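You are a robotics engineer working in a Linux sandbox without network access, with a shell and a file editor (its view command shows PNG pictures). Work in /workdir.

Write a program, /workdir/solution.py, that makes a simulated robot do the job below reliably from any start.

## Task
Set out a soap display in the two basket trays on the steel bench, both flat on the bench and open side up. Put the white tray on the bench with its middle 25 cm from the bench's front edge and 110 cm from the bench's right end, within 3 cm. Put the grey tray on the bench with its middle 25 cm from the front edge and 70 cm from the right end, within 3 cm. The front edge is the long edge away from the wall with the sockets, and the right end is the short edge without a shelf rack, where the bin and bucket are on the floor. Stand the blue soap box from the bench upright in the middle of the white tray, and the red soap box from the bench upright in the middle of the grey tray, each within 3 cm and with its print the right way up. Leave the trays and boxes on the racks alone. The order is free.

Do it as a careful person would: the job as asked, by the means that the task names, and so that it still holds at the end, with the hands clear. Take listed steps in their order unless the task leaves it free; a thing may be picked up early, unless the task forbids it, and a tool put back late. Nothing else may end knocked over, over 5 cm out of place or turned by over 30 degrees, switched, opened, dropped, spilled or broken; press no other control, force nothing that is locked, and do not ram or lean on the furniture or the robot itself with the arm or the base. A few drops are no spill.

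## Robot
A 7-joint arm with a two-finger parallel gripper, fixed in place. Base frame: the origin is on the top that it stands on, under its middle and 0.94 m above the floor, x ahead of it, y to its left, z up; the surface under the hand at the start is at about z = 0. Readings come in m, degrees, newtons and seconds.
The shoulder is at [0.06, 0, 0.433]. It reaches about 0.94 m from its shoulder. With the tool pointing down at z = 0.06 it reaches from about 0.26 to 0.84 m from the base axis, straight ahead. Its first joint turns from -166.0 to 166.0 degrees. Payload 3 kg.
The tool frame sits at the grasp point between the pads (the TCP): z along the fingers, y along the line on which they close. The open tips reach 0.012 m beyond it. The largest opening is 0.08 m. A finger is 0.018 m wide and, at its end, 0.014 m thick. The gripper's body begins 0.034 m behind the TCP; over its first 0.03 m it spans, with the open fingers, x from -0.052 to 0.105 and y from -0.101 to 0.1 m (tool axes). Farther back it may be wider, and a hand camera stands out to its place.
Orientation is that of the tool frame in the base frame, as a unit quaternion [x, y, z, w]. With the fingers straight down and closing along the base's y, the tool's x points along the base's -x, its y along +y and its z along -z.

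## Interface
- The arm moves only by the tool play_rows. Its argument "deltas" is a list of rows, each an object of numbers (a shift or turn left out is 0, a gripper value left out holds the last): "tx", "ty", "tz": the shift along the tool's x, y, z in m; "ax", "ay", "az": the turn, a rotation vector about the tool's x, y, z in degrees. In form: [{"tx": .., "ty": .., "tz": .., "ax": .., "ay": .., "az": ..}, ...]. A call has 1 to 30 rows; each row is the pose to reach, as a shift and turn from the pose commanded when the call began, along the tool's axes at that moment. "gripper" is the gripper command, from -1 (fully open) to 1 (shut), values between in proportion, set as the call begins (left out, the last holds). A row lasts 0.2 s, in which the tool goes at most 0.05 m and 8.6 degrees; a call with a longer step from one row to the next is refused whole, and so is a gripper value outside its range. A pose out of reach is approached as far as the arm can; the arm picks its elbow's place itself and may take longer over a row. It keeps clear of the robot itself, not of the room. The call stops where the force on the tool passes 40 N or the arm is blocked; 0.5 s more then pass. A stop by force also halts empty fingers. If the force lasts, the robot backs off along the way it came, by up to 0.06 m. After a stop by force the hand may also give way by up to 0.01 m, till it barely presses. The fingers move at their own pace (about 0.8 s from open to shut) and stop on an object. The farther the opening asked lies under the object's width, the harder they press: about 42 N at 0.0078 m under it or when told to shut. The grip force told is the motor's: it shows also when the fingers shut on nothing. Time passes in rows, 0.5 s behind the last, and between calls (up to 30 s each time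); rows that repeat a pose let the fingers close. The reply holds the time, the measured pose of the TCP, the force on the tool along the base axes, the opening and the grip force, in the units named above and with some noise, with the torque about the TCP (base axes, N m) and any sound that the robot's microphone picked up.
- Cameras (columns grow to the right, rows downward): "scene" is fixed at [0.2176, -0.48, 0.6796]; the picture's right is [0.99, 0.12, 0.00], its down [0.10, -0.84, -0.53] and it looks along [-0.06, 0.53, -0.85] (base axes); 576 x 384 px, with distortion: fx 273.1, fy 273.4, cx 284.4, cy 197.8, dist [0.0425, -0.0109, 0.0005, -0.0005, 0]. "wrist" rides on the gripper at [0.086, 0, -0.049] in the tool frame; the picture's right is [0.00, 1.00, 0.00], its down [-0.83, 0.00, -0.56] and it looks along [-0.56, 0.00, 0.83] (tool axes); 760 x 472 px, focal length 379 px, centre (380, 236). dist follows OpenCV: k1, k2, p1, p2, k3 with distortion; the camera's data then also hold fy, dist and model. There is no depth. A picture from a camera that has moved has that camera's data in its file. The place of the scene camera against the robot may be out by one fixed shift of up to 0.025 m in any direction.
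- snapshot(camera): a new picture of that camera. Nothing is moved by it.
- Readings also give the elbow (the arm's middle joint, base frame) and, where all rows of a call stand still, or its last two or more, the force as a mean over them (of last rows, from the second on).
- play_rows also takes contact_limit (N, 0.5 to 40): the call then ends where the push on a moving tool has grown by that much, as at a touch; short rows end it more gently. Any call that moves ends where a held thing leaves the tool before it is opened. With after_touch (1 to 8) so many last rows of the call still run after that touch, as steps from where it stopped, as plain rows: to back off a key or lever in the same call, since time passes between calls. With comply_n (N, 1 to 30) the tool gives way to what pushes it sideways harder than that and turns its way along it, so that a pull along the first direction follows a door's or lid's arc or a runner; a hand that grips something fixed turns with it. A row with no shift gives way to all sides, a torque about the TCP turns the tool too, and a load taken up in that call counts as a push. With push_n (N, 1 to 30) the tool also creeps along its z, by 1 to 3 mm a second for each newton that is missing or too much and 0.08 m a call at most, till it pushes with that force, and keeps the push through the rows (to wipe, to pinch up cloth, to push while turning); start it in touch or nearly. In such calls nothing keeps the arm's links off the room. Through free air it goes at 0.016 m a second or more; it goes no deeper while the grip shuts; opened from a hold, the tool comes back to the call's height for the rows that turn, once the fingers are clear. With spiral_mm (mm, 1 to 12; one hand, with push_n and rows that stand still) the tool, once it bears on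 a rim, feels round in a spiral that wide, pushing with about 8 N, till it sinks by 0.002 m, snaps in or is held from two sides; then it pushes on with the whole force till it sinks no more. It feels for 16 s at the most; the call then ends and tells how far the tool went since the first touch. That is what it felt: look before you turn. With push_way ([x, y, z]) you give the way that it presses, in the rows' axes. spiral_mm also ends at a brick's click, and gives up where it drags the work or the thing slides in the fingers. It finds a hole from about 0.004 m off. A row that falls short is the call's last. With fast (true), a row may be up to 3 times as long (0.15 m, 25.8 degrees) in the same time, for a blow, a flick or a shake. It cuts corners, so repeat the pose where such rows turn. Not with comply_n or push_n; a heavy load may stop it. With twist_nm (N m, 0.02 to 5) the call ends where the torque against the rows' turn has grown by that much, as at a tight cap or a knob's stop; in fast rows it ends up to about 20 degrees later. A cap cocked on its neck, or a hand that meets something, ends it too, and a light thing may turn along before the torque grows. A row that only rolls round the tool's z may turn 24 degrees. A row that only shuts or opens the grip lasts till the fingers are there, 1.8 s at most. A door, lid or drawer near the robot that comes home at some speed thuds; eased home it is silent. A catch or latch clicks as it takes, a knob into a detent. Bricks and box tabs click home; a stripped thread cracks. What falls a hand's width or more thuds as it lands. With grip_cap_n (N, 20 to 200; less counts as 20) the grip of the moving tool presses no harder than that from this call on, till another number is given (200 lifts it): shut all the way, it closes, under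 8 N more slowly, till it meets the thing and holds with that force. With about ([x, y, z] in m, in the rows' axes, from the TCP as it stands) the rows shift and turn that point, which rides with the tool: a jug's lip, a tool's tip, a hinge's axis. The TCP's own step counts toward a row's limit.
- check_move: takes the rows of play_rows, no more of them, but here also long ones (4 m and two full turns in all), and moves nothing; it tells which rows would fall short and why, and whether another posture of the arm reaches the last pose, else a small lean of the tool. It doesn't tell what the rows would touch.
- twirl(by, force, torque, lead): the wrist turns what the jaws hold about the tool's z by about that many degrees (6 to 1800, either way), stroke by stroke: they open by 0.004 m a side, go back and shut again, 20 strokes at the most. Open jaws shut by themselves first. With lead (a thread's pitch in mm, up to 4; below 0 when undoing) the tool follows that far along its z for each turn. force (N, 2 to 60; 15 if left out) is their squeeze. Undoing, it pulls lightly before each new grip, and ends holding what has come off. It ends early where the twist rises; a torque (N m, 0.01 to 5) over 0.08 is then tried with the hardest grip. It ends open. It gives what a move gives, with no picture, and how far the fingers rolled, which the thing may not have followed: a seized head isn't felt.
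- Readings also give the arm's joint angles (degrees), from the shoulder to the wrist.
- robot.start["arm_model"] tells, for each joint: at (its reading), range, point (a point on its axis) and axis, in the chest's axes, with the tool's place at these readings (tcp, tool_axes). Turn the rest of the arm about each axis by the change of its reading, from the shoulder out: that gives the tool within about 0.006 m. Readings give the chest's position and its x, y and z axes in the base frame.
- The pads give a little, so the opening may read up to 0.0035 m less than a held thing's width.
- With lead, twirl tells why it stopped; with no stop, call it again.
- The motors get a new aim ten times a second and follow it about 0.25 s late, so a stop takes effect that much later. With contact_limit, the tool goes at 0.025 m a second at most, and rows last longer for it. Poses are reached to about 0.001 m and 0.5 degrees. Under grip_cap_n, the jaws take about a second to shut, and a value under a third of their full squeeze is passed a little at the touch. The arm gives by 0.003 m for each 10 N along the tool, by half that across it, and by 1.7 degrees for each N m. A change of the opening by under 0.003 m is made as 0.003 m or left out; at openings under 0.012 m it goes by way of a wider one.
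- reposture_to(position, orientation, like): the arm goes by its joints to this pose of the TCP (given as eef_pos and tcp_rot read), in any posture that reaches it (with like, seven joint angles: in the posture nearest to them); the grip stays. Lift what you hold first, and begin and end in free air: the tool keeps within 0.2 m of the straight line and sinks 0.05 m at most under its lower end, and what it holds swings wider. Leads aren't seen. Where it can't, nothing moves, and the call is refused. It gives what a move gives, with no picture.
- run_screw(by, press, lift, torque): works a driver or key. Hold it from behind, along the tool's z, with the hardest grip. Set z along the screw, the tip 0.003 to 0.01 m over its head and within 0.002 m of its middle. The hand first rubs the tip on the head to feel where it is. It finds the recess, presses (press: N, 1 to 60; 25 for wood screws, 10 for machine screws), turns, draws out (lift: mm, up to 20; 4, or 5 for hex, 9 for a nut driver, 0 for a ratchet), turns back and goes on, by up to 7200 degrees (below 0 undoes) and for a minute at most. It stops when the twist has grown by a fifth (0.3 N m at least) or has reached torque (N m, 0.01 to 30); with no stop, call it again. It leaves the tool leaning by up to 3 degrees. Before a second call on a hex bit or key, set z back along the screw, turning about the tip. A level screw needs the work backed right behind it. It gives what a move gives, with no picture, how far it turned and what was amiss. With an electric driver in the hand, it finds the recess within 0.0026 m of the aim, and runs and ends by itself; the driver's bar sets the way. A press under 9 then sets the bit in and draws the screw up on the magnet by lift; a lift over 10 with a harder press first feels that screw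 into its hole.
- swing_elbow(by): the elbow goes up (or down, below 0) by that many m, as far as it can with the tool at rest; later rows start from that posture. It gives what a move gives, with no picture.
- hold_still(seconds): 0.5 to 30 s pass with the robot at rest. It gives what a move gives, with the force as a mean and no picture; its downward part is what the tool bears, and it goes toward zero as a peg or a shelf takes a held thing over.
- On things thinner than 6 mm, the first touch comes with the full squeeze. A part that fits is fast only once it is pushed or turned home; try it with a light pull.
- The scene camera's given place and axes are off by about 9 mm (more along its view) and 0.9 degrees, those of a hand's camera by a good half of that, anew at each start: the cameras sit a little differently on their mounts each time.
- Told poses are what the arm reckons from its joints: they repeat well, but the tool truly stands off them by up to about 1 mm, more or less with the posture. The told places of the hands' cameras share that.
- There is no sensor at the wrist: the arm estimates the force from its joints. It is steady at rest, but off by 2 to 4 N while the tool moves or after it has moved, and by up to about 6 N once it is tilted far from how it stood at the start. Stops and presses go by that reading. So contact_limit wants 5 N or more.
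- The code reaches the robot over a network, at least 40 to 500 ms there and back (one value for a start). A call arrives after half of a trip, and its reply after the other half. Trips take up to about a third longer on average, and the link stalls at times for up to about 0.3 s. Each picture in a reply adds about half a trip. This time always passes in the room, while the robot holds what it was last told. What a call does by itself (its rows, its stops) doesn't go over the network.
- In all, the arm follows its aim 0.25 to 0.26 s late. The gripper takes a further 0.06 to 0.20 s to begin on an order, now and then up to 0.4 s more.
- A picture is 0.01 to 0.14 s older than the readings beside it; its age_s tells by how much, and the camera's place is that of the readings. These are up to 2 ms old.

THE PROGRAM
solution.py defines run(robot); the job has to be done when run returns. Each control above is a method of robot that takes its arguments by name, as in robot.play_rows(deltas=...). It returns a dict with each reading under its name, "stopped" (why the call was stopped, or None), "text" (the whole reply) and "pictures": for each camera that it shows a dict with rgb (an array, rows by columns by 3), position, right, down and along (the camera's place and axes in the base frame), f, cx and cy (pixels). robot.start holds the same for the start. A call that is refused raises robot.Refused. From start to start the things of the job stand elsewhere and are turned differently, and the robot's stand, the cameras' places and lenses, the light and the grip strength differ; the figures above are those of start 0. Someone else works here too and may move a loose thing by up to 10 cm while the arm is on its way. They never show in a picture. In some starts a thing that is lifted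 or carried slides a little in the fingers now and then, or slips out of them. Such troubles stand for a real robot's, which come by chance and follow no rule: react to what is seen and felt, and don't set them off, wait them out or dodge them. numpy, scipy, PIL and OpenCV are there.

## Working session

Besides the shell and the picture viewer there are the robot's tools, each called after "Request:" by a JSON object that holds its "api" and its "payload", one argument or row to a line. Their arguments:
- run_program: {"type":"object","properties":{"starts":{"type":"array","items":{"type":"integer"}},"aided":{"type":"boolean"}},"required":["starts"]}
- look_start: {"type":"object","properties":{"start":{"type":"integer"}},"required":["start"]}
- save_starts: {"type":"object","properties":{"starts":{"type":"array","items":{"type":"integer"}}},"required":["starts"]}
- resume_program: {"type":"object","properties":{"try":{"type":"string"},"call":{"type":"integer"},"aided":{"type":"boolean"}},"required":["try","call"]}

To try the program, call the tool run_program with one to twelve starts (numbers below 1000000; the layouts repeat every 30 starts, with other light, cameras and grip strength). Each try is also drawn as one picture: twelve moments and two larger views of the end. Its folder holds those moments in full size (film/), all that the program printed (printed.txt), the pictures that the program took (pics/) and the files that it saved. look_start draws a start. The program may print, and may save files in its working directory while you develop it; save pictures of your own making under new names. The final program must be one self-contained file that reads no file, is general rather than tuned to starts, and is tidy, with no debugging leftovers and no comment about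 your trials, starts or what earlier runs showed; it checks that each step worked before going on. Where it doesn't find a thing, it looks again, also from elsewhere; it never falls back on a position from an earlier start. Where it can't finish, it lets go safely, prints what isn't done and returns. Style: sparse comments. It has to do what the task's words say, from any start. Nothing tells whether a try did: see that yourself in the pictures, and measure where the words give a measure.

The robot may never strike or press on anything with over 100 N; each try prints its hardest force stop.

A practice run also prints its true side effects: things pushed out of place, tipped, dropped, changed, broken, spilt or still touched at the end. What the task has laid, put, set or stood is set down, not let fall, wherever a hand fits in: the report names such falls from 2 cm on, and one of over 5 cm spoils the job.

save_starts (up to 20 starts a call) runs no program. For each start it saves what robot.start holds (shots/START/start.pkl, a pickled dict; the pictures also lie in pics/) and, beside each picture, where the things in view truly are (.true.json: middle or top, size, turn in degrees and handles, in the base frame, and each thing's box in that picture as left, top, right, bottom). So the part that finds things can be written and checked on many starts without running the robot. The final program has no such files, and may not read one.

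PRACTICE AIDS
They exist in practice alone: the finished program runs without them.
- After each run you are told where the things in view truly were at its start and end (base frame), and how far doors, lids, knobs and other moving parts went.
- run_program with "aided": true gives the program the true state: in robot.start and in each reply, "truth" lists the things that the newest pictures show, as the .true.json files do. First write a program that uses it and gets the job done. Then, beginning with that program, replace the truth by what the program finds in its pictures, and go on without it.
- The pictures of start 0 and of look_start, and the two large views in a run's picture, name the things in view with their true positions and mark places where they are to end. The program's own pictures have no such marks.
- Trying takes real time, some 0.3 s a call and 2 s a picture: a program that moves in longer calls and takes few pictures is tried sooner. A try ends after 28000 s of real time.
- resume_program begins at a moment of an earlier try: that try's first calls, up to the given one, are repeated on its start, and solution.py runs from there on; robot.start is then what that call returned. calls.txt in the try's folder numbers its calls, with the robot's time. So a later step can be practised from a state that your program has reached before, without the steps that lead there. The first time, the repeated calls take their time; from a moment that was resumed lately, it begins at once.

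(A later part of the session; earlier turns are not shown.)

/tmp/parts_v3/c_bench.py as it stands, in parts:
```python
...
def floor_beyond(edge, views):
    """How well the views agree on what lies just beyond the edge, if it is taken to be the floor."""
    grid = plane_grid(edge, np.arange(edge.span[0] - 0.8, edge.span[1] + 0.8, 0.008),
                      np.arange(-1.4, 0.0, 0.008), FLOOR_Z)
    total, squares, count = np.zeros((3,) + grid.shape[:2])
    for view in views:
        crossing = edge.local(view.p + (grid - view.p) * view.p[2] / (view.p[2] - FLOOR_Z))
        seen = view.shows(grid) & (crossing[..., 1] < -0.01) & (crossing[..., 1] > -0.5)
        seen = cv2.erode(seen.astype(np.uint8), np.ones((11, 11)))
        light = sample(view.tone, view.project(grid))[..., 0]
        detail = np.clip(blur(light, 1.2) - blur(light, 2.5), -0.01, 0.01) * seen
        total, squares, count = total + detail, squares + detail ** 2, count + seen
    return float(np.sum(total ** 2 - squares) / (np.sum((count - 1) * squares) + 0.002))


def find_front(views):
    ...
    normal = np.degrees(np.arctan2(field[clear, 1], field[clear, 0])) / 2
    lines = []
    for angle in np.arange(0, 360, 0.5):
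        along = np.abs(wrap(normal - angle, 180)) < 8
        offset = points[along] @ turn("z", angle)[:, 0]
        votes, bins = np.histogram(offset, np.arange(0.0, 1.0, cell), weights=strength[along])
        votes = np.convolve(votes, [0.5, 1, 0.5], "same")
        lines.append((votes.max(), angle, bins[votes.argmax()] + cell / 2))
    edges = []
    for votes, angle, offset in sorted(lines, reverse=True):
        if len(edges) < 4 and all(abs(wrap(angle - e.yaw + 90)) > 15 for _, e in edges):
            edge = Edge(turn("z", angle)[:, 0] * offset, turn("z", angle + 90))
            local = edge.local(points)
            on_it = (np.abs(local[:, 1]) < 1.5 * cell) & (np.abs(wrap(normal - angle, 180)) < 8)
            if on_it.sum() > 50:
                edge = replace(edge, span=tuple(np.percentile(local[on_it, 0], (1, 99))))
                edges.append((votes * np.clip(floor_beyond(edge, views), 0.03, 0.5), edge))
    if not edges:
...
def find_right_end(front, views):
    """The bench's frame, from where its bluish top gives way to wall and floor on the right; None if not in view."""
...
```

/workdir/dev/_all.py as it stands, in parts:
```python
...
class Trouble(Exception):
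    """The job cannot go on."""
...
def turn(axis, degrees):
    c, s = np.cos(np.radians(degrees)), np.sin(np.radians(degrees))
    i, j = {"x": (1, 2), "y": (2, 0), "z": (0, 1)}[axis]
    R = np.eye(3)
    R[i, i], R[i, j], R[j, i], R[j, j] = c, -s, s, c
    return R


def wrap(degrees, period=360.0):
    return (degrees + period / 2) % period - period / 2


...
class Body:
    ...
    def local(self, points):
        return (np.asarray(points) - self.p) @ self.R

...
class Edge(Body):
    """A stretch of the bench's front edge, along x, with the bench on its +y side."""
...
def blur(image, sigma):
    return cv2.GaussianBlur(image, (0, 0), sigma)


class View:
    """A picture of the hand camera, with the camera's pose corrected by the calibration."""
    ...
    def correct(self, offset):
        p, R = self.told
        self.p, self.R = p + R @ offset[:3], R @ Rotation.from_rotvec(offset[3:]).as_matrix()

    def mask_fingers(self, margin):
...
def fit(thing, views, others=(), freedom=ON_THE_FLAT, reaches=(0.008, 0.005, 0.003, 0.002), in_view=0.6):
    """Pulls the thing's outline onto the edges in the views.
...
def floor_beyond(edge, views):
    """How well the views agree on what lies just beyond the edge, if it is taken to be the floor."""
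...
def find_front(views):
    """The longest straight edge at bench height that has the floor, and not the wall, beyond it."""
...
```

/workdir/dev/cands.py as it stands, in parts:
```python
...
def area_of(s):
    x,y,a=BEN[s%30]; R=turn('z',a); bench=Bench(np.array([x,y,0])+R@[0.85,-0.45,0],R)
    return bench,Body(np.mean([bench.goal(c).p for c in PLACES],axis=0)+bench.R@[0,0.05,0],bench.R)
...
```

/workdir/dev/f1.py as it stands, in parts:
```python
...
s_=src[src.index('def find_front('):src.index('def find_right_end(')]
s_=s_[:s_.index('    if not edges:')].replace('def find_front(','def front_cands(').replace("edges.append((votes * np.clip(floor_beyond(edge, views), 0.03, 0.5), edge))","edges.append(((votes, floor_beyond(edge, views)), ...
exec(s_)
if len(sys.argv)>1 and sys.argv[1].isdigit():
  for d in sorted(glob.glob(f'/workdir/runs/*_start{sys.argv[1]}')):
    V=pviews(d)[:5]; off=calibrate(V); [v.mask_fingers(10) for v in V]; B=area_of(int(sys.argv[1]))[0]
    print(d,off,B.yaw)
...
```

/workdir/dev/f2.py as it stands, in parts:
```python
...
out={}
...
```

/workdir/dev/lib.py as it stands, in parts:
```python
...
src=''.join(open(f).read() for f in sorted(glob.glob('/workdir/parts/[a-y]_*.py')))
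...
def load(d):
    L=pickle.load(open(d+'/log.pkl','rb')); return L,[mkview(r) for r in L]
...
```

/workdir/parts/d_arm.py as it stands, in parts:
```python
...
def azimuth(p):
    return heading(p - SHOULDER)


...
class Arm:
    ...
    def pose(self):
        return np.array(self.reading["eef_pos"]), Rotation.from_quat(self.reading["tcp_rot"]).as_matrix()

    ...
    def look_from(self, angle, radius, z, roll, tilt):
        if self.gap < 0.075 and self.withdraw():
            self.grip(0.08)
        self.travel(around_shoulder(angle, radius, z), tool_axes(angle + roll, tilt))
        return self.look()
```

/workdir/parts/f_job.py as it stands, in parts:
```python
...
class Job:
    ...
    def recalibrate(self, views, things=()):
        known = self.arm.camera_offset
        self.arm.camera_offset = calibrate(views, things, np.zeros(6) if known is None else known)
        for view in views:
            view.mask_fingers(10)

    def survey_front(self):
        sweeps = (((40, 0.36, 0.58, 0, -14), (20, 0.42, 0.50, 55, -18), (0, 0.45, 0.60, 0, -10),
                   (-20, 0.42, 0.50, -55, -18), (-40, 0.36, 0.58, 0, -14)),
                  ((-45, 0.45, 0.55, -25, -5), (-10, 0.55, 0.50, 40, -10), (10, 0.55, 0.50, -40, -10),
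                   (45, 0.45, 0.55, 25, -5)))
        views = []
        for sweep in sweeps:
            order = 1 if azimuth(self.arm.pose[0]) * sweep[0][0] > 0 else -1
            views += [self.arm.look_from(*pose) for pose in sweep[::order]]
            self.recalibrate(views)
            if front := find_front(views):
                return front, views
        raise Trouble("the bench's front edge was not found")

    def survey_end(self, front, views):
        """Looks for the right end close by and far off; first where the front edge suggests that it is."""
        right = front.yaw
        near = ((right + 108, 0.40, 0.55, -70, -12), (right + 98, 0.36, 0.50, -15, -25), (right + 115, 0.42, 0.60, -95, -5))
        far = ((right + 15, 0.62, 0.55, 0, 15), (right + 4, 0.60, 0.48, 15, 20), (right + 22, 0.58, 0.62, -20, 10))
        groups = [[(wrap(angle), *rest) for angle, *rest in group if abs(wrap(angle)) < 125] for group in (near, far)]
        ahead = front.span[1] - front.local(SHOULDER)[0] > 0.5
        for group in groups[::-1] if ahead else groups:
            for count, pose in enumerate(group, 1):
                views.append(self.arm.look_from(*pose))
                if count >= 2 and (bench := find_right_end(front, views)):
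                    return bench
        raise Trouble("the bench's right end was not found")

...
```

```bash
cd /workdir; cat dev/f1.py dev/f4.py dev/f5.py dev/replay.py dev/benchaug.py dev/cands.py dev/build.sh; cat /tmp/m.py /tmp/steps.py; ls runs | tail -20; grep -n "def look_from" -A28 parts/d_arm.py
```

```text
exec(open('/workdir/dev/cands.py').read().split("if len(sys.argv)>1")[0])
s_=src[src.index('def find_front('):src.index('def find_right_end(')]
s_=s_[:s_.index('    if not edges:')].replace('def find_front(','def front_cands(').replace("edges.append((votes * np.clip(floor_beyond(edge, views), 0.03, 0.5), edge))","edges.append(((votes, floor_beyond(edge, views)), edge))")+'    return edges\n'
exec(s_)
if len(sys.argv)>1 and sys.argv[1].isdigit():
  for d in sorted(glob.glob(f'/workdir/runs/*_start{sys.argv[1]}')):
    V=pviews(d)[:5]; off=calibrate(V); [v.mask_fingers(10) for v in V]; B=area_of(int(sys.argv[1]))[0]
    print(d,off,B.yaw)
    for (votes,fb),e in front_cands(V): print('  ',round(votes),round(fb,3),'yaw',round(wrap(e.yaw-B.yaw),1),'y',B.local(e.p).round(3),np.round(e.span,2))
import sys; part=int(sys.argv.pop(1))
exec(open('/workdir/dev/f1.py').read().replace("exec(s_)","exec(s_.replace('len(edges) < 4','len(edges) < 8'))"))
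f_=src[src.index('def floor_beyond('):src.index('def find_front(')]
f_=f_[:f_.index('    return float(')]+'    return np.sum(total ** 2 - squares), np.sum((count - 1) * squares), np.sum(count*(count-1)/2)\n'
exec(f_)
D=pickle.load(open(f'/workdir/dev/front{part}.pkl','rb')); out={}
for d,e in D.items():
    s=int(d.split('start')[-1]); V=[pview(p) for p in sorted(glob.glob(d+'/pics/*_wrist.png'))[1:6]]
    for v in V: v.correct(e['off']); v.mask_fingers(10)
    B=area_of(s)[0]
    out[d]=dict(yaw=B.yaw,C=[(votes,fb,wrap(c.yaw-B.yaw),*B.local(c.p)[:2],np.ptp(c.span),np.linalg.norm(c.p)) for (votes,fb),c in front_cands(V)])
pickle.dump(out,open(f'/workdir/dev/frontb{part}.pkl','wb'))
import pickle,numpy as np
np.set_printoptions(precision=3,suppress=True,linewidth=200)
D={}
for k in '01': D.update(pickle.load(open(f'dev/frontb{k}.pkl','rb')))
def kind(c): return 'front' if abs(c[2])<2 and abs(c[4])<0.02 else 'back' if abs(abs(c[2])-180)<2 and abs(c[4]-.9)<.03 else 'right' if abs(c[2]-90)<2 and abs(c[3])<.02 else 'left' if abs(c[2]+90)<2 and abs(c[3]+1.7)<.02 else 'other'
for yaw in sorted({round(e['yaw']) for e in D.values()}):
    E=[e for e in D.values() if round(e['yaw'])==yaw]; print('bench yaw',yaw,len(E))
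    for k in ('front','back','right','other'):
        a=np.array([c[1] for e in E for i,c in enumerate(e['C']) if kind(c)==k])
        if len(a): print(f'   {k:6s} num',np.percentile(a[:,0],(0,50,100)),'den',np.percentile(a[:,1],(0,50,100)),'pairs',np.percentile(a[:,2],(0,50,100)).round(), 'f.02',np.percentile(a[:,0]/(a[:,1]+.02),(0,50,100)))
for reg in (0.002,0.005,0.01,0.02,0.04):
  for cap in (0.3,0.4,0.5):
    M=[]
    for d,e in D.items():
        sc=lambda c:c[0]*np.clip(c[1][0]/(c[1][1]+reg),0.03,cap)
        t=max(sc(c) for c in e['C'] if kind(c)=='front'); w=max((sc(c),kind(c)) for c in e['C'] if kind(c)!='front')
        M.append((round(t/w[0],2),w[1],d[-5:]))
    print(reg,cap,sorted(M)[:5])
exec(open('/workdir/dev/lib.py').read())
import json
CAM=Rotation.from_matrix(np.column_stack([[0,1,0],[-0.83,0,-0.56],[-0.56,0,0.83]])).as_matrix()
def pview(p,gap=0.08):
    j=json.load(open(p[:-3]+'json')); j['rgb']=cv2.imread(p)[:,:,::-1].copy()
    Rc=Rotation.from_matrix(np.column_stack([j['right'],j['down'],j['along']])).as_matrix()
    tool=Rc@CAM.T; tcp=np.array(j['position'])-tool@[0.086,0,-0.049]
    v=View(j,tcp,tool,gap); v.name=os.path.basename(p)[:3]; return v
def pviews(d): return [pview(p) for p in sorted(glob.glob(d+'/pics/*_wrist.png'))[1:]]
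exec(open('dev/e2e.py').read().split("if __name__")[0])
part,stride=map(int,sys.argv[1].split('/')); D=prepared()
for name in sys.argv[2:]:
    n=nb=0; t0=time.time(); PR=[]; W=[]
    for i,(s,e) in enumerate(sorted(D.items())):
        if i%stride!=part and not(s==18233 and part==0): continue
        V,T,B=setup(s,e,AUG[name],e['pics']); bad=[]
        front=find_front(V[:5])
        if not front or abs(wrap(front.yaw-B.yaw))>1 or abs(B.local(front.p)[1])>0.012: bad.append('front '+(str((front.p,front.yaw)) if front else 'None'))
        else:
            for k,vs in (('early',V[:-4]),('all',V)):
                b=find_right_end(front,vs)
                if not b: bad.append(k+' None')
                elif flat_distance(b.p,B.p)>0.015: bad.append(f'{k} off {B.local(b.p)}')
        trays=[T[c] for c in PLACES]
        PR.append([print_on(T[c],1,V[-2:],trays) for c in TRAY_OF]); W.append(whiteness(trays[0],V[-2:])-whiteness(trays[1],V[-2:]))
        n+=1; nb+=bool(bad)
        if bad: print(' ',name,s,bad,flush=True)
    print(name,'bad',nb,'of',n,'print',np.percentile(PR,[0,10,50],axis=0).T.round(3).tolist(),'white',np.min(W).round(2),round(time.time()-t0),'s',flush=True)
exec(open('/workdir/dev/replay.py').read())
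cv2.setNumThreads(1)
ENDS={int(l.split()[0]):np.array(l.split()[1:],float) for l in open('/tmp/ends.txt')}
BEN={s%30:e[:3] for s,e in ENDS.items()}
def area_of(s):
    x,y,a=BEN[s%30]; R=turn('z',a); bench=Bench(np.array([x,y,0])+R@[0.85,-0.45,0],R)
    return bench,Body(np.mean([bench.goal(c).p for c in PLACES],axis=0)+bench.R@[0,0.05,0],bench.R)
def peaks_of(views,frame,half=(0.45,0.25),n=10):
    cell = 0.003
    xs, ys = (np.arange(-h - 0.22, h + 0.22, cell) for h in half)
    grid = plane_grid(frame, xs, ys, RIM_Z)
    inside = (np.abs(ys)[:, None] <= half[1]) & (np.abs(xs) <= half[0])
    peaks = scan(direction_field(views, grid), RIM_POINTS, RIM_TANGENTS, cell, np.arange(0, 180, 2.5),np.where(inside, 0, -1).astype(np.float32), n)
    return [Tray(at_height(grid[row, col], 0.0), turn("z", frame.yaw + yaw)) for col,row,yaw in peaks]
if len(sys.argv)>1 and sys.argv[1] in '01':
  out={}
  ds=sorted(glob.glob('/workdir/runs/05[5-8]_*'))+sorted(glob.glob('/workdir/runs/04[2-4]_*'))
  for d in ds[int(sys.argv[1])::2]:
    s=int(d.split('start')[-1]); bench,area=area_of(s)
    V=pviews(d); k=next((i for i,v in enumerate(V) if v.p[2]<0.42),len(V)); sv=V[:k]
    off=calibrate(sv[:5]); off=calibrate(sv,(),off)
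    for v in V: v.correct(off); v.mask_fingers(8)
    off=calibrate(sv,find_trays(sv[-4:],area,(0.45,0.25))[:2],off)
    for v in V: v.correct(off); v.mask_fingers(8)
    groups=[sv[-4:]]; run_=[]
    for v in V[k:]+[None]:
        if v is not None and v.p[2]>0.42: run_.append(v)
        else:
            if len(run_)>=2: groups.append(run_[:2])
            run_=[]
    out[d]=dict(off=off,groups=[([v.name for v in g],[(t.p,t.R) for t in peaks_of(g,area)]) for g in groups])
    pickle.dump(out,open(f'/workdir/dev/cands{sys.argv[1]}.pkl','wb')); print(d,len(groups),flush=True)
#!/bin/bash
cd /workdir
if [ "$1" = final ]; then cat parts/[a-y]_*.py > solution.py; else cat parts/*.py > solution.py; fi
python3 -c "import ast;ast.parse(open('solution.py').read())"; wc -l solution.py
import numpy as np
D=open("/tmp/ends.txt").read()
E=[]
for l in D.splitlines():
    v=np.array(l.split(),float); a=np.radians(v[3]); R=np.array([[np.cos(a),-np.sin(a)],[np.sin(a),np.cos(a)]])
    T=v[4:8].reshape(2,2); B=v[8:].reshape(2,2)
    e=np.r_[np.linalg.norm((T-v[1:3])@R-[[-.25,-.2],[.15,-.2]],axis=1),np.linalg.norm(B-T,axis=1)]*1000
    E.append(e)
E=np.array(E); print('max mm (white, grey, blue, red)',E.max(0).round(1),'mean',E.mean(0).round(1))
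import glob,cv2,numpy as np,json
ds=sorted(glob.glob('/workdir/runs/05[5-9]_*'),key=lambda d:int(d.split('start')[-1]))
for d in ds:
    C=[l.split()[3][:4] for l in open(d+'/calls.txt')]
    P=sorted(glob.glob(d+'/pics/*_wrist.png'))[1:]
    S=[i for i,c in enumerate(C) if c=='snap']; assert len(S)==len(P)
    out=[]
    for i,p in zip(S,P):
        z=json.load(open(p[:-3]+'json'))['position'][2]
        if z>0.25: continue
        n=0
        while i+1+n<len(C) and C[i+1+n]=='play': n+=1
        im=cv2.imread(p).astype(float)[120:330,300:460]; b,g,r=im[...,0],im[...,1],im[...,2]
        k='R' if np.mean(r>1.6*g+10)>0.2 else 'B' if np.mean((b>2.2*r+10)&(b>1.5*g))>0.2 else 't'
        out.append(f'{k}{n}')
    print(d.split('start')[-1],' '.join(out))
058_start30266
058_start30299
059_start30035
060_start30035
061_start30035
062_start30035
063_start30035
064_start30035
065_start30035
065_start30266
065_start33000
065_start33033
065_start33066
065_start33099
065_start33132
065_start33165
065_start33198
065_start33231
065_start33264
065_start33297
165:    def look_from(self, angle, radius, z, roll, tilt):
166-        if self.gap < 0.075 and self.withdraw():
167-            self.grip(0.08)
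168-        self.travel(around_shoulder(angle, radius, z), tool_axes(angle + roll, tilt))
169-        return self.look()
170-
171-
```

```bash
cd /workdir; ls runs/065_start33066/pics | head -40; cat runs/065_start33066/printed.txt; python3 - <<'E'
import cv2,glob,numpy as np
P=sorted(glob.glob('runs/065_start33066/pics/*_wrist.png'))[1:7]
I=[cv2.resize(cv2.imread(p),None,fx=.65,fy=.65) for p in P]
cv2.imwrite('view/m1.png',np.vstack([np.hstack(I[:3]),np.hstack(I[3:6])]))
E
cat /tmp/ends.txt | awk '{print $1%30,$2,$3,$4}' | sort -n | uniq | head -50; cat dev/e2e.py | head -60
```

```text
000_scene.json
000_scene.png
000_wrist.json
000_wrist.png
004_wrist.json
004_wrist.png
008_wrist.json
008_wrist.png
012_wrist.json
012_wrist.png
015_wrist.json
015_wrist.png
019_wrist.json
019_wrist.png
024_wrist.json
024_wrist.png
027_wrist.json
027_wrist.png
031_wrist.json
031_wrist.png
035_wrist.json
035_wrist.png
038_wrist.json
038_wrist.png
042_wrist.json
042_wrist.png
046_wrist.json
046_wrist.png
049_wrist.json
049_wrist.png
053_wrist.json
053_wrist.png
056_wrist.json
056_wrist.png
Stopped: Trouble('could not find the blue box and the red box and a tray')
Not done: the display is not set out, or could not be checked
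0 .677 .223 0
1 .669 .212 -135
2 .627 .273 0
3 .627 .273 0
4 .627 .273 0
5 .627 .273 0
6 .634 .247 -135
6 .634 .248 -135
7 .623 -.323 180
8 .677 .323 0
9 .677 .223 0
10 .707 -.25 -45
11 .677 .323 0
12 .669 .212 -135
13 .677 .323 0
14 .677 .223 0
15 .677 .223 0
16 .627 .273 0
17 .634 .248 -135
18 .707 -.25 -45
19 .627 .173 0
20 .577 .323 0
21 .627 .273 0
22 .677 .323 0
23 .677 .323 0
24 .212 -.669 135
25 .677 .323 0
26 .677 .223 0
27 .677 .323 0
28 .627 .273 0
29 .627 .273 0
exec(open('dev/data.py').read())
if os.environ.get('PATCH'): exec(open(os.environ['PATCH']).read())
def aug(gain,r,b,sigma=0,noise=0):
    def f(rgb):
        x=((rgb.astype(np.float32)/255)**2.2*gain*np.float32([r,1,b])).clip(0,1)**(1/2.2)*255
        if sigma: x=blur(x,sigma)
        if noise: x=x+np.random.default_rng(0).normal(0,noise,x.shape)
        return x.clip(0,255).round().astype(np.uint8)
    return f
AUG={'plain':None,'brightblue':aug(1.9,.88,1.15),'brightwarm':aug(1.9,1.2,.85),'darkblue':aug(.4,.85,1.2,0,2),'darkwarm':aug(.4,1.2,.8,0,2),'soft':aug(1,1,1,1.0,4)}
def check(V,T,B):
    area=Body(np.mean([B.goal(c).p for c in PLACES],axis=0)+B.R@[0,0.05,0],B.R); bad=[]; q={}
    trays=find_trays(V,area,(0.45,0.25))[:2]
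    if len(trays)<2: bad.append('trays')
    else:
        w=sorted(trays,key=lambda t:-whiteness(t,V))
        for n,t in zip(PLACES,w):
            q[n]=t.quality
            if flat_distance(t.p,T[n].p)>0.006: bad.append(f'{n} off {flat_distance(t.p,T[n].p):.3f}')
    for n in TRAY_OF:
        b=find_box(V,n,painted_spots(V,n,area,(0.6,0.32)),trays)
        q[n]=b.quality if b else 0
        if not b: bad.append(f'{n} none')
        elif flat_distance(b.p,T[n].p)>0.006 or not b.upright: bad.append(f'{n} {"WRONG" if b.quality>0.56 else "missed"} {flat_distance(b.p,T[n].p):.3f} q{b.quality:.2f}')
        elif b.quality<0.56: bad.append(f'{n} weak {b.quality:.2f}')
    return bad,q
if __name__=='x' and len(sys.argv)>1:
    part,stride=map(int,sys.argv[1].split('/')); D=prepared(); Q={}
    for name in sys.argv[3:]:
        n=nb=0; t0=time.time(); Q=[]
        for i,(s,e) in enumerate(sorted(D.items())):
            if i%stride!=part and not(s==18233 and part==0): continue
            V,T,B=setup(s,e,AUG[name],e['pics'][-2:] if sys.argv[2]=='two' else None)
            if sys.argv[2]=='end':
                if s in (9233,18233): continue
                P=sorted(glob.glob(os.path.dirname(e['pics'][0])+'/*_wrist.png'))[-2:]
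                V0=setup(s,e,None,P)[0]; T={c:fit(aim(B,c),V0,reaches=(.015,.008,.005,.003,.002)) for c in PLACES}
                for c in TRAY_OF: T[c]=fit(Box(T[TRAY_OF[c]].p,T[TRAY_OF[c]].R).resting(.0015),V0,list(T.values()))
                if min(t.quality for t in T.values())<0.6: continue
                V=setup(s,e,AUG[name],P)[0]
            bad,q=check(V,T,B); n+=1; nb+=bool(bad); Q.append([q.get(k,0) for k in('white','grey','blue','red')])
            if bad: print(' ',name,s,bad,flush=True)
        print(name,'bad',nb,'of',n,'q10',np.percentile(Q,10,axis=0).round(2),round(time.time()-t0),'s',flush=True)
```

View /workdir/view/m1.png

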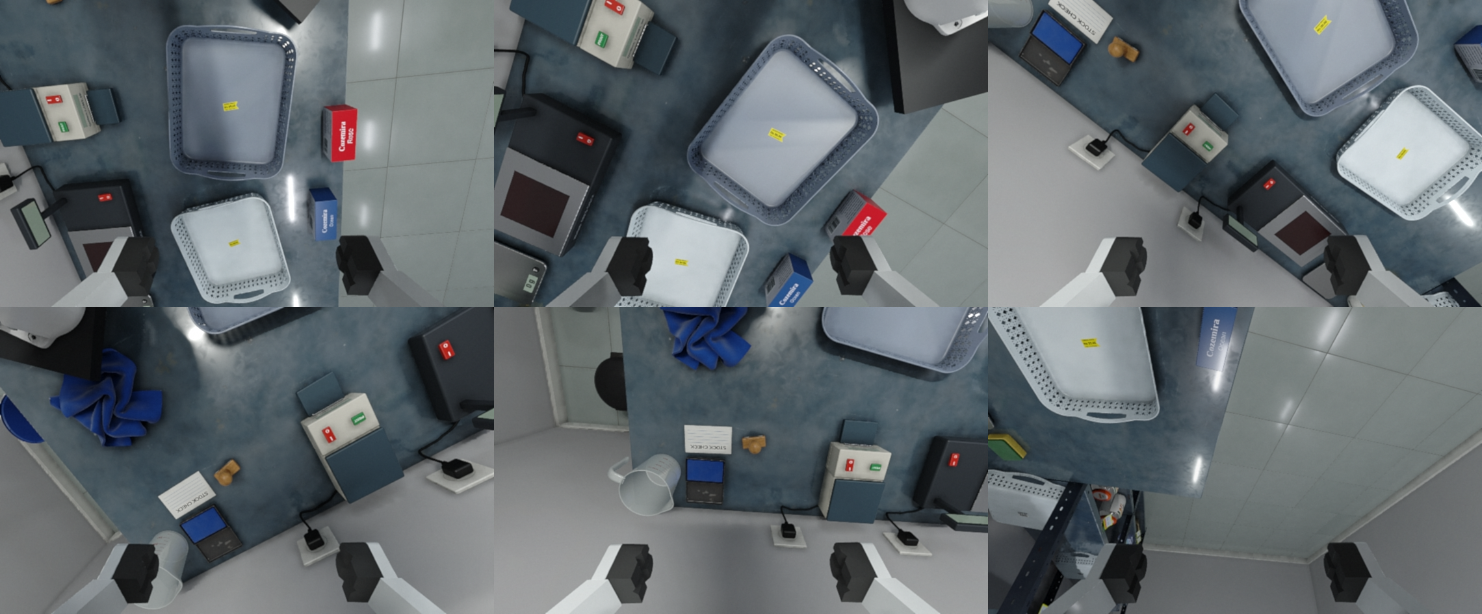

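```bash
cd /workdir; cat dev/f2.py dev/lib.py; python3 - <<'E'
import pickle
D={}
for k in '01': D.update(pickle.load(open(f'dev/front{k}.pkl','rb')))
print(len(D), [d.split('/')[-1] for d in D if '/065' in d])
E
cat > dev/g1.py <<'E'
import sys; part=int(sys.argv.pop(1))
exec(open('/workdir/dev/f1.py').read().replace("exec(s_)","exec(s_.replace('len(edges) < 4','len(edges) < 8'))"))
f_=src[src.index('def floor_beyond('):src.index('def find_front(')]
f_=f_[:f_.index('    return float(')]+'    return np.sum(total ** 2 - squares), np.sum((count - 1) * squares), np.sum(count*(count-1)/2)\n'
exec(f_)
def aug(gain,r,b,sigma=0,noise=0):
    def f(rgb):
        x=((rgb.astype(np.float32)/255)**2.2*gain*np.float32([r,1,b])).clip(0,1)**(1/2.2)*255
        if sigma: x=blur(x,sigma)
        if noise: x=x+np.random.default_rng().normal(0,noise,x.shape)
        return x.clip(0,255).round().astype(np.uint8)
    return f
AUG={'plain':lambda x:x,'bright':aug(1.9,.88,1.15),'dark':aug(.4,1.2,.8,0,2),'soft':aug(1,1,1,1.0,3)}
def pview2(p,f,gap=0.08):
    j=json.load(open(p[:-3]+'json')); j['rgb']=f(cv2.imread(p)[:,:,::-1].copy())
    Rc=Rotation.from_matrix(np.column_stack([j['right'],j['down'],j['along']])).as_matrix()
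    tool=Rc@CAM.T; tcp=np.array(j['position'])-tool@[0.086,0,-0.049]
    return View(j,tcp,tool,gap)
D=pickle.load(open(f'/workdir/dev/front{part}.pkl','rb')); out={}
k=0
for d,e in D.items():
    s=int(d.split('start')[-1]); B=area_of(s)[0]
    if B.yaw==0:
        k+=1
        if k%3: continue
    for name,f in AUG.items():
        V=[pview2(p,f) for p in sorted(glob.glob(d+'/pics/*_wrist.png'))[1:6]]
        for v in V: v.correct(e['off']); v.mask_fingers(10)
        out[d,name]=dict(yaw=B.yaw,C=[(votes,fb,wrap(c.yaw-B.yaw),*B.local(c.p)[:2],np.ptp(c.span),np.linalg.norm(c.p)) for (votes,fb),c in front_cands(V)])
pickle.dump(out,open(f'/workdir/dev/frontc{part}.pkl','wb'))
E
export OMP_NUM_THREADS=1 OPENBLAS_NUM_THREADS=1; time (python3 dev/g1.py 0 & python3 dev/g1.py 1; wait)
```

```text
import sys; part=int(sys.argv.pop(1))
exec(open('/workdir/dev/f1.py').read().replace("exec(s_)","exec(s_.replace('len(edges) < 4','len(edges) < 8'))"))
out={}
ds=[d for d in sorted(glob.glob('/workdir/runs/*_start*')) if int(os.path.basename(d)[:3]) in (33,34,35,42,43,44,55,56,57,58,65)]
for d in ds[part::2]:
    s=int(d.split('start')[-1]); V=[pview(p) for p in sorted(glob.glob(d+'/pics/*_wrist.png'))[1:6]]
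    off=calibrate(V); [v.mask_fingers(10) for v in V]; B=area_of(s)[0]
    out[d]=dict(off=off,yaw=B.yaw,C=[(votes,fb,wrap(e.yaw-B.yaw),*B.local(e.p)[:2],np.ptp(e.span)) for (votes,fb),e in front_cands(V)])
    pickle.dump(out,open(f'/workdir/dev/front{part}.pkl','wb'))
import pickle,glob,sys,time,os
src=''.join(open(f).read() for f in sorted(glob.glob('/workdir/parts/[a-y]_*.py')))
exec(compile(src,'/workdir/dev/_all.py','exec')); open('/workdir/dev/_all.py','w').write(src)
np.set_printoptions(precision=3,suppress=True,linewidth=200)
def mkview(r):
    g=r['reading']
    if r['pic']['rgb'].ndim<3: r['pic']['rgb']=cv2.imdecode(r['pic']['rgb'],cv2.IMREAD_COLOR)
    return View(r['pic'],np.array(g['eef_pos']),Rotation.from_quat(g['tcp_rot']).as_matrix(),g['finger_gap'])
def load(d):
    L=pickle.load(open(d+'/log.pkl','rb')); return L,[mkview(r) for r in L]
def true_things(T,name):
    return [(Tray if name=='basket tray' else Box)(np.array(t['centre'])*([1,1,0] if name=='basket tray' else 1),turn('z',t['yaw'])) for t in T if t['name']==name]
def true_bench(L):
    b=[t for r in L for t in r['truth'] if t['name'].startswith('stocking')][0]
    R=turn('z',b['yaw']); return Bench(np.array(b['top'])+R@[0.85,-0.45,0],R)
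def err(t,TT):
    q=min(TT,key=lambda q:flat_distance(q.p,t.p)); return q.local(t.p)[:2]*1000,wrap(t.yaw-q.yaw,180)
def draw(v,things,im=None):
    im=v.rgb[:,:,::-1].copy() if im is None else im
    for t in things:
        if t is None: continue
        for u in v.project(t.outline(v.p)[0]): cv2.circle(im,tuple(np.round(u).astype(int).tolist()),1,(0,255,0),-1)
    return im
def tile(ims,n=3,w=507):
    ims=[cv2.resize(i,(w,int(w*i.shape[0]/i.shape[1])),interpolation=cv2.INTER_AREA) for i in ims]
    while len(ims)%n: ims.append(ims[0]*0)
    cv2.imwrite('/workdir/view/a.png',np.vstack([np.hstack(ims[i:i+n]) for i in range(0,len(ims),n)]))
114 ['065_start30035', '065_start33000', '065_start33066', '065_start33132', '065_start33198', '065_start33264', '065_start30266', '065_start33033', '065_start33099', '065_start33165', '065_start33231', '065_start33297']
real	2m21.021s
user	3m31.295s
sys	0m1.312s
```

```bash
cd /workdir; cat > dev/g2.py <<'E'
import pickle,numpy as np
np.set_printoptions(precision=2,suppress=True,linewidth=200)
D={}
for k in '01': D.update(pickle.load(open(f'dev/frontc{k}.pkl','rb')))
def kind(c): return 'front' if abs(c[2])<2 and abs(c[4])<0.02 else 'back' if abs(abs(c[2])-180)<2 and abs(c[4]-.9)<.03 else 'right' if abs(c[2]-90)<2 and abs(c[3])<.02 else 'left' if abs(c[2]+90)<2 and abs(c[3]+1.7)<.02 else 'other'
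for name in ('plain','bright','dark','soft'):
  print(name)
  for yaw in sorted({round(e['yaw']) for e in D.values()}):
    E=[e for (d,n),e in D.items() if round(e['yaw'])==yaw and n==name]; 
    s=f' yaw {yaw:4d} n{len(E):3d} nofront {sum(not any(kind(c)=="front" for c in e["C"]) for e in E)}'
    for k in ('front','back','right','other'):
        a=np.array([(c[0],c[1][0]/(c[1][1]+.02),c[5]) for e in E for i,c in enumerate(e['C']) if kind(c)==k])
        if len(a): s+=f' | {k} v{a[:,0].min():.0f}-{a[:,0].max():.0f} f{a[:,1].min():.2f}-{a[:,1].max():.2f} s{a[:,2].min():.2f}-{a[:,2].max():.2f}'
    print(s)
for nm,w in (('lin.5',lambda f:np.clip(f,.03,.5)),('sq',lambda f:np.clip(f,0,.5)**2),('sq.6',lambda f:np.clip(f,0,.6)**2),('sq1',lambda f:np.clip(f,0,1)**2),('off',lambda f:np.clip(f-.1,0.001,.4))):
  for span in (0,0.6):
    M=[]
    for d,e in D.items():
        sc=lambda c:c[0]*w(c[1][0]/(c[1][1]+.02))*(c[5]>span)+1e-3
        t=max([sc(c) for c in e['C'] if kind(c)=='front'],default=0); ww=max((sc(c),kind(c),round(c[1][0]/(c[1][1]+.02),2)) for c in e['C'] if kind(c)!='front')
        M.append((round(float(t/ww[0]),2),ww[1],float(ww[2]),d[0][-5:],d[1]))
    print(nm,span,sorted(M)[:5])
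E
python3 dev/g2.py
```

```text
plain
 yaw -135 n 16 nofront 0 | front v80-185 f0.36-0.69 s0.63-0.97 | back v243-298 f0.03-0.12 s1.23-1.37 | right v87-107 f0.07-0.44 s0.46-0.57 | other v53-92 f-0.00-0.14 s0.23-1.71
 yaw  -45 n  9 nofront 0 | front v112-198 f0.34-0.56 s1.02-1.06 | back v216-230 f0.03-0.09 s1.53-1.73 | other v52-141 f-0.03-0.12 s0.35-2.01
 yaw    0 n 26 nofront 0 | front v266-329 f0.39-0.72 s1.40-1.47 | back v129-214 f-0.04-0.20 s1.02-1.33 | other v36-192 f-0.06-0.11 s0.30-1.75
 yaw  135 n  4 nofront 0 | front v226-253 f0.24-0.58 s1.21-1.28 | other v45-102 f-0.00-0.38 s0.39-1.96
 yaw  180 n  5 nofront 0 | front v175-206 f0.47-0.54 s1.21-1.25 | back v165-182 f-0.00--0.00 s1.26-1.40 | other v37-141 f0.02-0.11 s0.48-1.70
bright
 yaw -135 n 16 nofront 0 | front v80-185 f0.30-0.69 s0.63-0.97 | back v242-298 f0.03-0.12 s1.23-1.37 | right v88-107 f0.07-0.44 s0.46-0.57 | other v53-96 f-0.05-0.12 s0.23-1.71
 yaw  -45 n  9 nofront 0 | front v112-198 f0.35-0.58 s0.69-1.06 | back v217-230 f0.03-0.11 s1.53-1.73 | other v52-141 f-0.03-0.12 s0.44-2.01
 yaw    0 n 26 nofront 0 | front v266-331 f0.39-0.81 s1.40-1.47 | back v133-215 f-0.05-0.20 s0.98-1.33 | other v36-193 f-0.07-0.11 s0.30-1.77
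 yaw  135 n  4 nofront 0 | front v230-252 f0.33-0.64 s1.21-1.40 | other v46-102 f-0.00-0.42 s0.39-2.06
 yaw  180 n  5 nofront 0 | front v178-203 f0.48-0.66 s1.21-1.25 | back v166-181 f-0.00--0.00 s1.26-1.40 | other v38-142 f0.03-0.12 s0.48-1.70
dark
 yaw -135 n 16 nofront 0 | front v80-185 f0.34-0.66 s0.63-0.97 | back v241-295 f0.03-0.11 s1.23-1.37 | right v87-104 f0.05-0.42 s0.46-0.57 | other v52-91 f-0.01-0.13 s0.41-1.79
 yaw  -45 n  9 nofront 0 | front v110-195 f0.34-0.54 s1.02-1.06 | back v212-225 f0.04-0.10 s1.53-1.73 | other v47-136 f-0.05-0.12 s0.35-2.01
 yaw    0 n 26 nofront 0 | front v263-328 f0.38-0.69 s1.40-1.47 | back v129-213 f-0.04-0.26 s0.92-1.33 | other v36-187 f-0.05-0.17 s0.24-1.75
 yaw  135 n  4 nofront 0 | front v220-251 f0.24-0.56 s1.20-1.27 | other v46-98 f-0.00-0.43 s0.30-1.99
 yaw  180 n  5 nofront 0 | front v165-199 f0.45-0.52 s1.21-1.25 | back v164-178 f-0.00--0.00 s1.25-1.41 | other v37-126 f0.02-0.11 s0.48-1.70
soft
 yaw -135 n 16 nofront 0 | front v79-185 f0.35-0.65 s0.63-0.97 | back v243-296 f0.03-0.12 s1.24-1.54 | right v86-108 f0.10-0.46 s0.46-0.57 | other v52-92 f-0.02-0.15 s0.32-1.71
 yaw  -45 n  9 nofront 0 | front v111-196 f0.31-0.55 s0.69-1.06 | back v213-224 f0.03-0.09 s1.54-1.73 | other v51-139 f-0.04-0.12 s0.34-2.01
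 yaw    0 n 26 nofront 0 | front v270-330 f0.39-0.69 s1.40-1.47 | back v127-213 f-0.03-0.27 s0.99-1.33 | other v36-185 f-0.05-0.14 s0.27-1.58
 yaw  135 n  4 nofront 0 | front v226-252 f0.25-0.56 s1.20-1.27 | other v45-102 f-0.00-0.60 s0.43-2.08
 yaw  180 n  5 nofront 0 | front v167-201 f0.44-0.51 s1.21-1.25 | back v162-178 f-0.00--0.00 s1.25-1.39 | other v36-120 f0.03-0.11 s0.50-2.06
lin.5 0 [(1.23, 'back', 0.1, '20046', 'soft'), (1.28, 'back', 0.12, '33066', 'soft'), (1.3, 'back', 0.12, '33066', 'bright'), (1.3, 'right', 0.46, 't3066', 'soft'), (1.31, 'back', 0.12, '33066', 'plain')]
lin.5 0.6 [(1.23, 'back', 0.1, '20046', 'soft'), (1.28, 'back', 0.12, '33066', 'soft'), (1.3, 'back', 0.12, '33066', 'bright'), (1.31, 'back', 0.12, '33066', 'plain'), (1.33, 'back', 0.11, '33066', 'dark')]
sq 0 [(1.4, 'right', 0.46, 't3066', 'soft'), (1.49, 'right', 0.44, 't3066', 'bright'), (1.54, 'right', 0.44, 't3066', 'plain'), (1.76, 'right', 0.42, 't3066', 'dark'), (2.12, 'right', 0.4, '20016', 'soft')]
sq 0.6 [(4.21, 'back', 0.1, '20046', 'soft'), (4.46, 'other', 0.42, '33264', 'bright'), (4.65, 'other', 0.43, '12744', 'dark'), (5.08, 'back', 0.09, 't9167', 'bright'), (5.1, 'other', 0.43, '12744', 'soft')]
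sq.6 0 [(1.75, 'right', 0.46, 't3066', 'soft'), (2.04, 'right', 0.44, 't3066', 'bright'), (2.1, 'right', 0.44, 't3066', 'plain'), (2.27, 'right', 0.42, 't3066', 'dark'), (2.3, 'right', 0.4, '20016', 'soft')]
sq.6 0.6 [(4.21, 'back', 0.1, '20046', 'soft'), (4.42, 'other', 0.6, '24264', 'soft'), (4.65, 'other', 0.43, '12744', 'dark'), (5.08, 'back', 0.09, 't9167', 'bright'), (5.1, 'other', 0.43, '12744', 'soft')]
sq1 0 [(1.75, 'right', 0.46, 't3066', 'soft'), (2.04, 'right', 0.44, 't3066', 'bright'), (2.1, 'right', 0.44, 't3066', 'plain'), (2.27, 'right', 0.42, 't3066', 'dark'), (2.3, 'right', 0.4, '20016', 'soft')]
sq1 0.6 [(4.21, 'back', 0.1, '20046', 'soft'), (4.42, 'other', 0.6, '24264', 'soft'), (4.65, 'other', 0.43, '12744', 'dark'), (5.08, 'back', 0.09, 't9167', 'bright'), (5.1, 'other', 0.43, '12744', 'soft')]
off 0 [(1.32, 'right', 0.46, 't3066', 'soft'), (1.36, 'right', 0.44, 't3066', 'bright'), (1.4, 'right', 0.44, 't3066', 'plain'), (1.55, 'right', 0.42, 't3066', 'dark'), (1.83, 'right', 0.4, '20016', 'soft')]
off 0.6 [(3.91, 'back', 0.27, '30266', 'soft'), (3.94, 'other', 0.42, '33264', 'bright'), (4.08, 'back', 0.26, '30266', 'dark'), (4.45, 'other', 0.38, '33264', 'plain'), (4.81, 'other', 0.43, '12744', 'dark')]
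```

```bash
cd /workdir; python3 - <<'E'
p='parts/c_bench.py'; s=open(p).read()
s=s.replace("np.sum((count - 1) * squares) + 0.002))","np.sum((count - 1) * squares) + 0.02))")
old=s[s.index("    edges = []\n"):s.index("def find_right_end(")]
new='''    angles, edges = [], []
    for votes, angle, offset in sorted(lines, reverse=True):
        if len(angles) < 10 and all(abs(wrap(angle - other)) > 15 for other in angles):
            angles.append(angle)
            edge = Edge(turn("z", angle)[:, 0] * offset, turn("z", angle + 90))
            local = edge.local(points)
            on_it = (np.abs(local[:, 1]) < 1.5 * cell) & (np.abs(wrap(normal - angle, 180)) < 8)
            edge = replace(edge, span=tuple(np.percentile(local[on_it, 0], (1, 99))) if on_it.sum() > 50 else (0, 0))
            if np.ptp(edge.span) > 0.6 and (floor := floor_beyond(edge, views)) > 0.2:
                edges.append((votes * min(floor, 0.5) ** 2, edge))
    if not edges:
        return None
    edge = fit(max(edges, key=lambda e: e[0])[1], views, reaches=(0.015, 0.008, 0.005, 0.003))
    return edge if edge.quality > 0.35 else None


'''
s=s.replace(old,new); open(p,'w').write(s)
p='parts/f_job.py'; s=open(p).read()
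old=s[s.index("    def survey_front(self):"):s.index("    def survey_end(")]
new='''    def survey_front(self):
        """Looks close by, and also farther out if the stretch seen is no longer than one of the bench's ends."""
        near = ((40, 0.36, 0.58, 0, -14), (20, 0.42, 0.50, 55, -18), (0, 0.45, 0.60, 0, -10),
                (-20, 0.42, 0.50, -55, -18), (-40, 0.36, 0.58, 0, -14))
        far = ((-45, 0.48, 0.56, -10, 10), (-30, 0.48, 0.50, -35, 0), (0, 0.50, 0.56, 0, 10),
               (30, 0.48, 0.50, 35, 0), (45, 0.48, 0.56, 10, 10))
        views = []
        for sweep, length in ((near, 0.95), (far, 0.6)):
            order = 1 if azimuth(self.arm.pose[0]) * sweep[0][0] > 0 else -1
            views += [self.arm.look_from(*pose) for pose in sweep[::order]]
            self.recalibrate(views)
            if (front := find_front(views)) and np.ptp(front.span) > length:
                return front, views
        raise Trouble("the bench's front edge was not found")

'''
s=s.replace(old,new); open(p,'w').write(s)
E
cat parts/d_arm.py; cat parts/z_debug.py
```

```text
# ---------------------------------------------------------------- the arm

def tool_axes(facing, tilt=0.0):
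    """Fingers down, the camera looking toward `facing`; tilt swings the fingertips that way."""
    return turn("z", facing) @ turn("y", -tilt) @ TOOL_DOWN


def azimuth(p):
    return heading(p - SHOULDER)


def around_shoulder(angle, radius, z):
    return at_height(SHOULDER + radius * turn("z", angle)[:, 0], z)


def wrist_state(p, R):
    """With the elbow up: the shoulder's distance from the wrist, and the wrist's bend, sideways lean and roll."""
    z = R[..., 2]
    flange = p - HAND_LENGTH * z - SHOULDER
    out = level_out = unit(np.cross(z, np.cross(UP, flange)))
    level_left = np.cross(level_out, z)
    for _ in range(2):
        wrist = flange - WRIST_OFFSET * out
        stretch = np.sqrt(dot(wrist, wrist))
        cosine = (stretch ** 2 + FOREARM ** 2 - UPPER_ARM ** 2) / (2 * FOREARM * stretch)
        droop = np.arccos(np.minimum(cosine, 1)) + FOREARM_KINK - np.arcsin(wrist[..., 2:] / stretch)
        forearm = np.cos(droop) * unit(wrist * [1, 1, 0]) - np.sin(droop) * UP
        bend, lean = dot(forearm, level_out), dot(forearm, level_left)
        out = unit(np.maximum(bend, 0.3) * level_out + lean * level_left)
    roll = wrap(np.degrees(np.arctan2(-dot(R[..., 1], out), -dot(R[..., 0], out))) - MID_ROLL) + MID_ROLL
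    return stretch[..., 0], np.degrees(np.arcsin(bend[..., 0])), np.degrees(np.arcsin(lean[..., 0])), roll[..., 0]


def in_reach(p, R, slack=0.0):
    stretch, bend, lean, roll = wrist_state(p, R)
    off_axis = np.linalg.norm((p - HAND_LENGTH * R[..., 2] - SHOULDER)[..., :2], axis=-1)
    spare_roll = np.where(bend > -5, 149, 80)  # a wrist that is bent back may flip, which uses up the last joint's range
    return ((R[..., 2, 2] < -0.57) & (off_axis > 0.2 + slack) & (stretch > 0.225 + slack) & (stretch < 0.708 - slack)
            & (np.abs(roll - MID_ROLL) < spare_roll) & (bend > np.where(np.abs(lean) < 10, -26, 10)))


def untilted(R):
    return Rotation.align_vectors(-UP, R[:, 2])[0].as_matrix() @ R


def free_air(p):
    """A point high over p, at an easy distance from the shoulder."""
    return around_shoulder(azimuth(p), np.clip(flat_distance(p, SHOULDER), 0.35, 0.68), max(p[2], 0.3))


def easy_pose(angle):
    return around_shoulder(angle, 0.45, 0.5), tool_axes(angle)


def straight(start, end, step):
    (pa, Ra), (pb, Rb) = start, end
    n = int(max(np.linalg.norm(pb - pa) / step, angle_between(Ra, Rb) / min(7.5, 250 * step))) + 1
    return [(pa + (pb - pa) * t, blend(Ra, Rb, t)) for t in np.arange(1, n + 1) / n]


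def through(poses, step):
    return [pose for a, b in zip(poses, poses[1:]) for pose in straight(a, b, step)]


def gripper_value(opening):
    return float(np.clip(1 - opening / 0.04, -1, 1))


class Arm:
    def __init__(self, robot):
        self.robot = robot
        self.reading = robot.start
        self.camera_offset = None

    @property
    def pose(self):
        return np.array(self.reading["eef_pos"]), Rotation.from_quat(self.reading["tcp_rot"]).as_matrix()

    @property
    def gap(self):
        return self.reading["finger_gap"]

    def is_at(self, p, R):
        return np.linalg.norm(self.pose[0] - p) < 0.008 and angle_between(self.pose[1], R) < 3

    def follow(self, poses, **options):
        """Runs through the poses and settles on the last. False if the call was stopped."""
        poses = poses + poses[-1:]
        while poses:
            p0, R0 = self.pose
            poses = straight(self.pose, poses[0], 0.048) + poses[1:]
            rows = [np.r_[R0.T @ (p - p0), Rotation.from_matrix(R0.T @ R).as_rotvec(degrees=True)] for p, R in poses[:30]]
            deltas = [dict(zip(("tx", "ty", "tz", "ax", "ay", "az"), map(float, row))) for row in rows]
            self.reading = self.robot.play_rows(deltas=deltas, **options)
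            if self.reading["stopped"]:
                return False
            if len(poses) > 30 and np.linalg.norm(self.pose[0] - poses[29][0]) > 0.03:
                return False
            poses = poses[30:]
        return True

    def line(self, p, R=None, step=0.04, **options):
        return self.follow(straight(self.pose, (p, self.pose[1] if R is None else R), step), **options)

    def swing_up(self):
        """Raises the arm about its shoulder as a whole, which asks nothing of a wrist that is at its limits."""
        p, R = self.pose
        arm = p - SHOULDER
        now, then = np.arcsin((np.array([p[2], 0.3]) - SHOULDER[2]) / np.linalg.norm(arm))
        swings = Rotation.from_rotvec(np.outer(np.linspace(0, then - now, 16)[1:], unit(np.cross(arm, UP))))
        self.follow([(SHOULDER + swing @ arm, swing @ R) for swing in swings.as_matrix()], contact_limit=15)

    def withdraw(self):
        """Up into free air. True once there."""
        p, R = self.pose
        if p[2] < 0.29:
            self.follow(through([(p, R), (p + 0.04 * UP, R), (free_air(p), untilted(R))], 0.04))
        if self.pose[0][2] < 0.25:
            self.swing_up()
        return self.pose[0][2] > 0.25

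    def reposture(self, p, R):
        """Through free air by the joints, into the posture with the elbow up. False if that is refused."""
        like = [azimuth(p), 0.0, 0.0, 110.0, 0.0, 70.0, -float(wrist_state(p, R)[3])]
        try:
            self.reading = self.robot.reposture_to(position=p.tolist(), like=like,
                                                   orientation=Rotation.from_matrix(R).as_quat().tolist())
        except self.robot.Refused:
            return False
        return True

    def hop(self, p, R):
        """By the joints, if need be by way of an easy pose; failing that, in a straight line."""
        if not self.reposture(p, R):
            self.reposture(*easy_pose(azimuth(self.pose[0])))
            if not self.reposture(p, R):
                self.line(p, R)

    def travel(self, p, R, **options):
        """Up, round the shoulder and down to a pose. True once there."""
        if not self.withdraw():
            return False
        start, over = azimuth(self.pose[0]), free_air(p)
        for angle in np.linspace(start, azimuth(p), int(abs(azimuth(p) - start) / 75) + 2)[1:-1]:
            self.hop(*easy_pose(angle))
        if p[2] == over[2]:
            self.hop(over, R)
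        else:
            self.hop(over, untilted(R))
            if np.linalg.norm(self.pose[0] - over) < 0.05:
                self.follow(through([self.pose, (p + 0.04 * UP, R), (p, R)], 0.035), **options)
        return self.is_at(p, R)

    def grip(self, opening):
        self.reading = self.robot.play_rows(deltas=[{}] * 5, gripper=gripper_value(opening))

    def look(self):
        self.reading = self.robot.play_rows(deltas=[{}])
        view = View(self.robot.snapshot(camera="wrist")["pictures"]["wrist"], *self.pose, self.gap)
        if self.camera_offset is not None:
            view.correct(self.camera_offset)
            view.mask_fingers(8)
        return view

    def look_from(self, angle, radius, z, roll, tilt):
        if self.gap < 0.075 and self.withdraw():
            self.grip(0.08)
        self.travel(around_shoulder(angle, radius, z), tool_axes(angle + roll, tilt))
        return self.look()




# ---- development logging
import pickle, time, traceback
_run = run


class Spy:
    def __init__(self, robot):
        self.robot, self.start, self.Refused = robot, robot.start, robot.Refused
        self.log, self.out, self.last, self.seen = [], open("out.txt", "w"), robot.start, {}
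        self.calls = 0

    def pr(self, *a):
        print(*a, file=self.out, flush=True)

    def changes(self, r):
        ch = []
        for t in r.get("truth") or []:
            if t["name"] in ("soap box", "basket tray"):
                k = (t["name"][:4], tuple(t["centre"]), t["yaw"], t["tilt"])
                if k not in self.seen:
                    ch.append(k)
                    self.seen[k] = 1
        return ch or ""

    def play_rows(self, **k):
        r = self.last = self.robot.play_rows(**k)
        self.calls += 1
        ch = self.changes(r)
        if len(k["deltas"]) > 1 or ch:
            self.pr(f"  #{self.calls}", r["clock"], len(k["deltas"]), {a: b for a, b in k.items() if a != "deltas"} or "",
                    r["eef_pos"], r["ft_force"], r["finger_gap"], "j3", round(r["joint angles"][2]), "e", r["elbow"][2], r.get("heard") or "", (r["stopped"] or "")[:70], ch)
        return r

    def reposture_to(self, **k):
        try:
            r = self.last = self.robot.reposture_to(**k)
        except self.Refused as e:
            self.pr("  REFUSED", str(e)[:200], np.round(k["position"], 3), np.round(k["like"]))
            raise
        self.calls += 1
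        self.pr(f"  #{self.calls} hop", r["clock"], r["eef_pos"], np.round(r["joint angles"]).astype(int).tolist(), r["stopped"] or "", self.changes(r))
        return r

    def snapshot(self, **k):
        r = self.robot.snapshot(**k)
        self.calls += 1
        tag = "/".join(f.name for f in traceback.extract_stack()[-6:-1] if f.name not in ("wrapped", "look", "run", "work"))
        self.log.append(dict(tag=tag, pic=r["pictures"][k["camera"]], truth=r.get("truth"), call=self.calls,
                             offset=self.job.arm.camera_offset,
                             reading={a: b for a, b in self.last.items() if a not in ("truth", "pictures", "text")}))
        self.pr(f"  #{self.calls} pic {len(self.log) - 1}", self.changes(r))
        return r


def run(robot):
    spy = Spy(robot)

    def brief(o):
        if isinstance(o, Step):
            p, R = o.grip.on(o.path[0])
            return (f"{o.name} cost {o.cost:.1f} grip {np.round(p, 3)} tilt {np.degrees(np.arccos(min(1, -R[2, 2]))):.0f} d{o.grip.depth} o{o.grip.opening} "
                    f"to {brief(o.path[-1])}" + (f" h{max(q.bottom for q in o.path):.2f}" if o.name in TRAY_OF else ""))
        if isinstance(o, Grips):
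            return "ok"
        if isinstance(o, Body):
            return f"{np.round(o.p, 3)} {o.yaw:.1f} up{np.round(o.R[:, 2], 1) if o.R[2, 2] < 0.99 else ''} q{o.quality:.2f}"
        return str(o)[:100] if isinstance(o, (bool, np.bool_, type(None), str)) else ""

    def trace(name):
        f = getattr(Job, name)

        def wrapped(self, *a, **k):
            spy.job = self
            t = time.process_time()
            if name == "close_in":
                spy.pr("STEP", brief(a[0]))
            r = f(self, *a, **k)
            spy.pr(name, brief(r), f"cpu {time.process_time() - t:.1f}")
            if name == "look_round":
                spy.pr("   scene", "; ".join(f"{c} {brief(b)}" for c, b in self.scene.things.items()))
            if name == "close_in":
                spy.pr("   seen", brief(self.scene.things[a[0].name]))
            if name == "survey":
                spy.pr("   bench", brief(self.bench), [np.round(self.bench.goal(c).p, 4) for c in PLACES], np.round(self.arm.camera_offset, 4))
            return r
        setattr(Job, name, wrapped)

    for name in ("work", "survey", "look_round", "close_in", "take", "carry", "lower"):
        trace(name)
    try:
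        _run(spy)
    finally:
        for r in spy.log:
            r["pic"] = {**r["pic"], "rgb": cv2.imencode(".png", r["pic"]["rgb"])[1]}
        pickle.dump(spy.log, open("log.pkl", "wb"))
```

```bash
cd /workdir; dev/build.sh final; python3 -c "
print([ (s,s%30) for s in (36001,36006,36012,36017,36010,36018,36024,36007)])"
```

```text
1360 solution.py
[(36001, 1), (36006, 6), (36012, 12), (36017, 17), (36010, 10), (36018, 18), (36024, 24), (36007, 7)]
```

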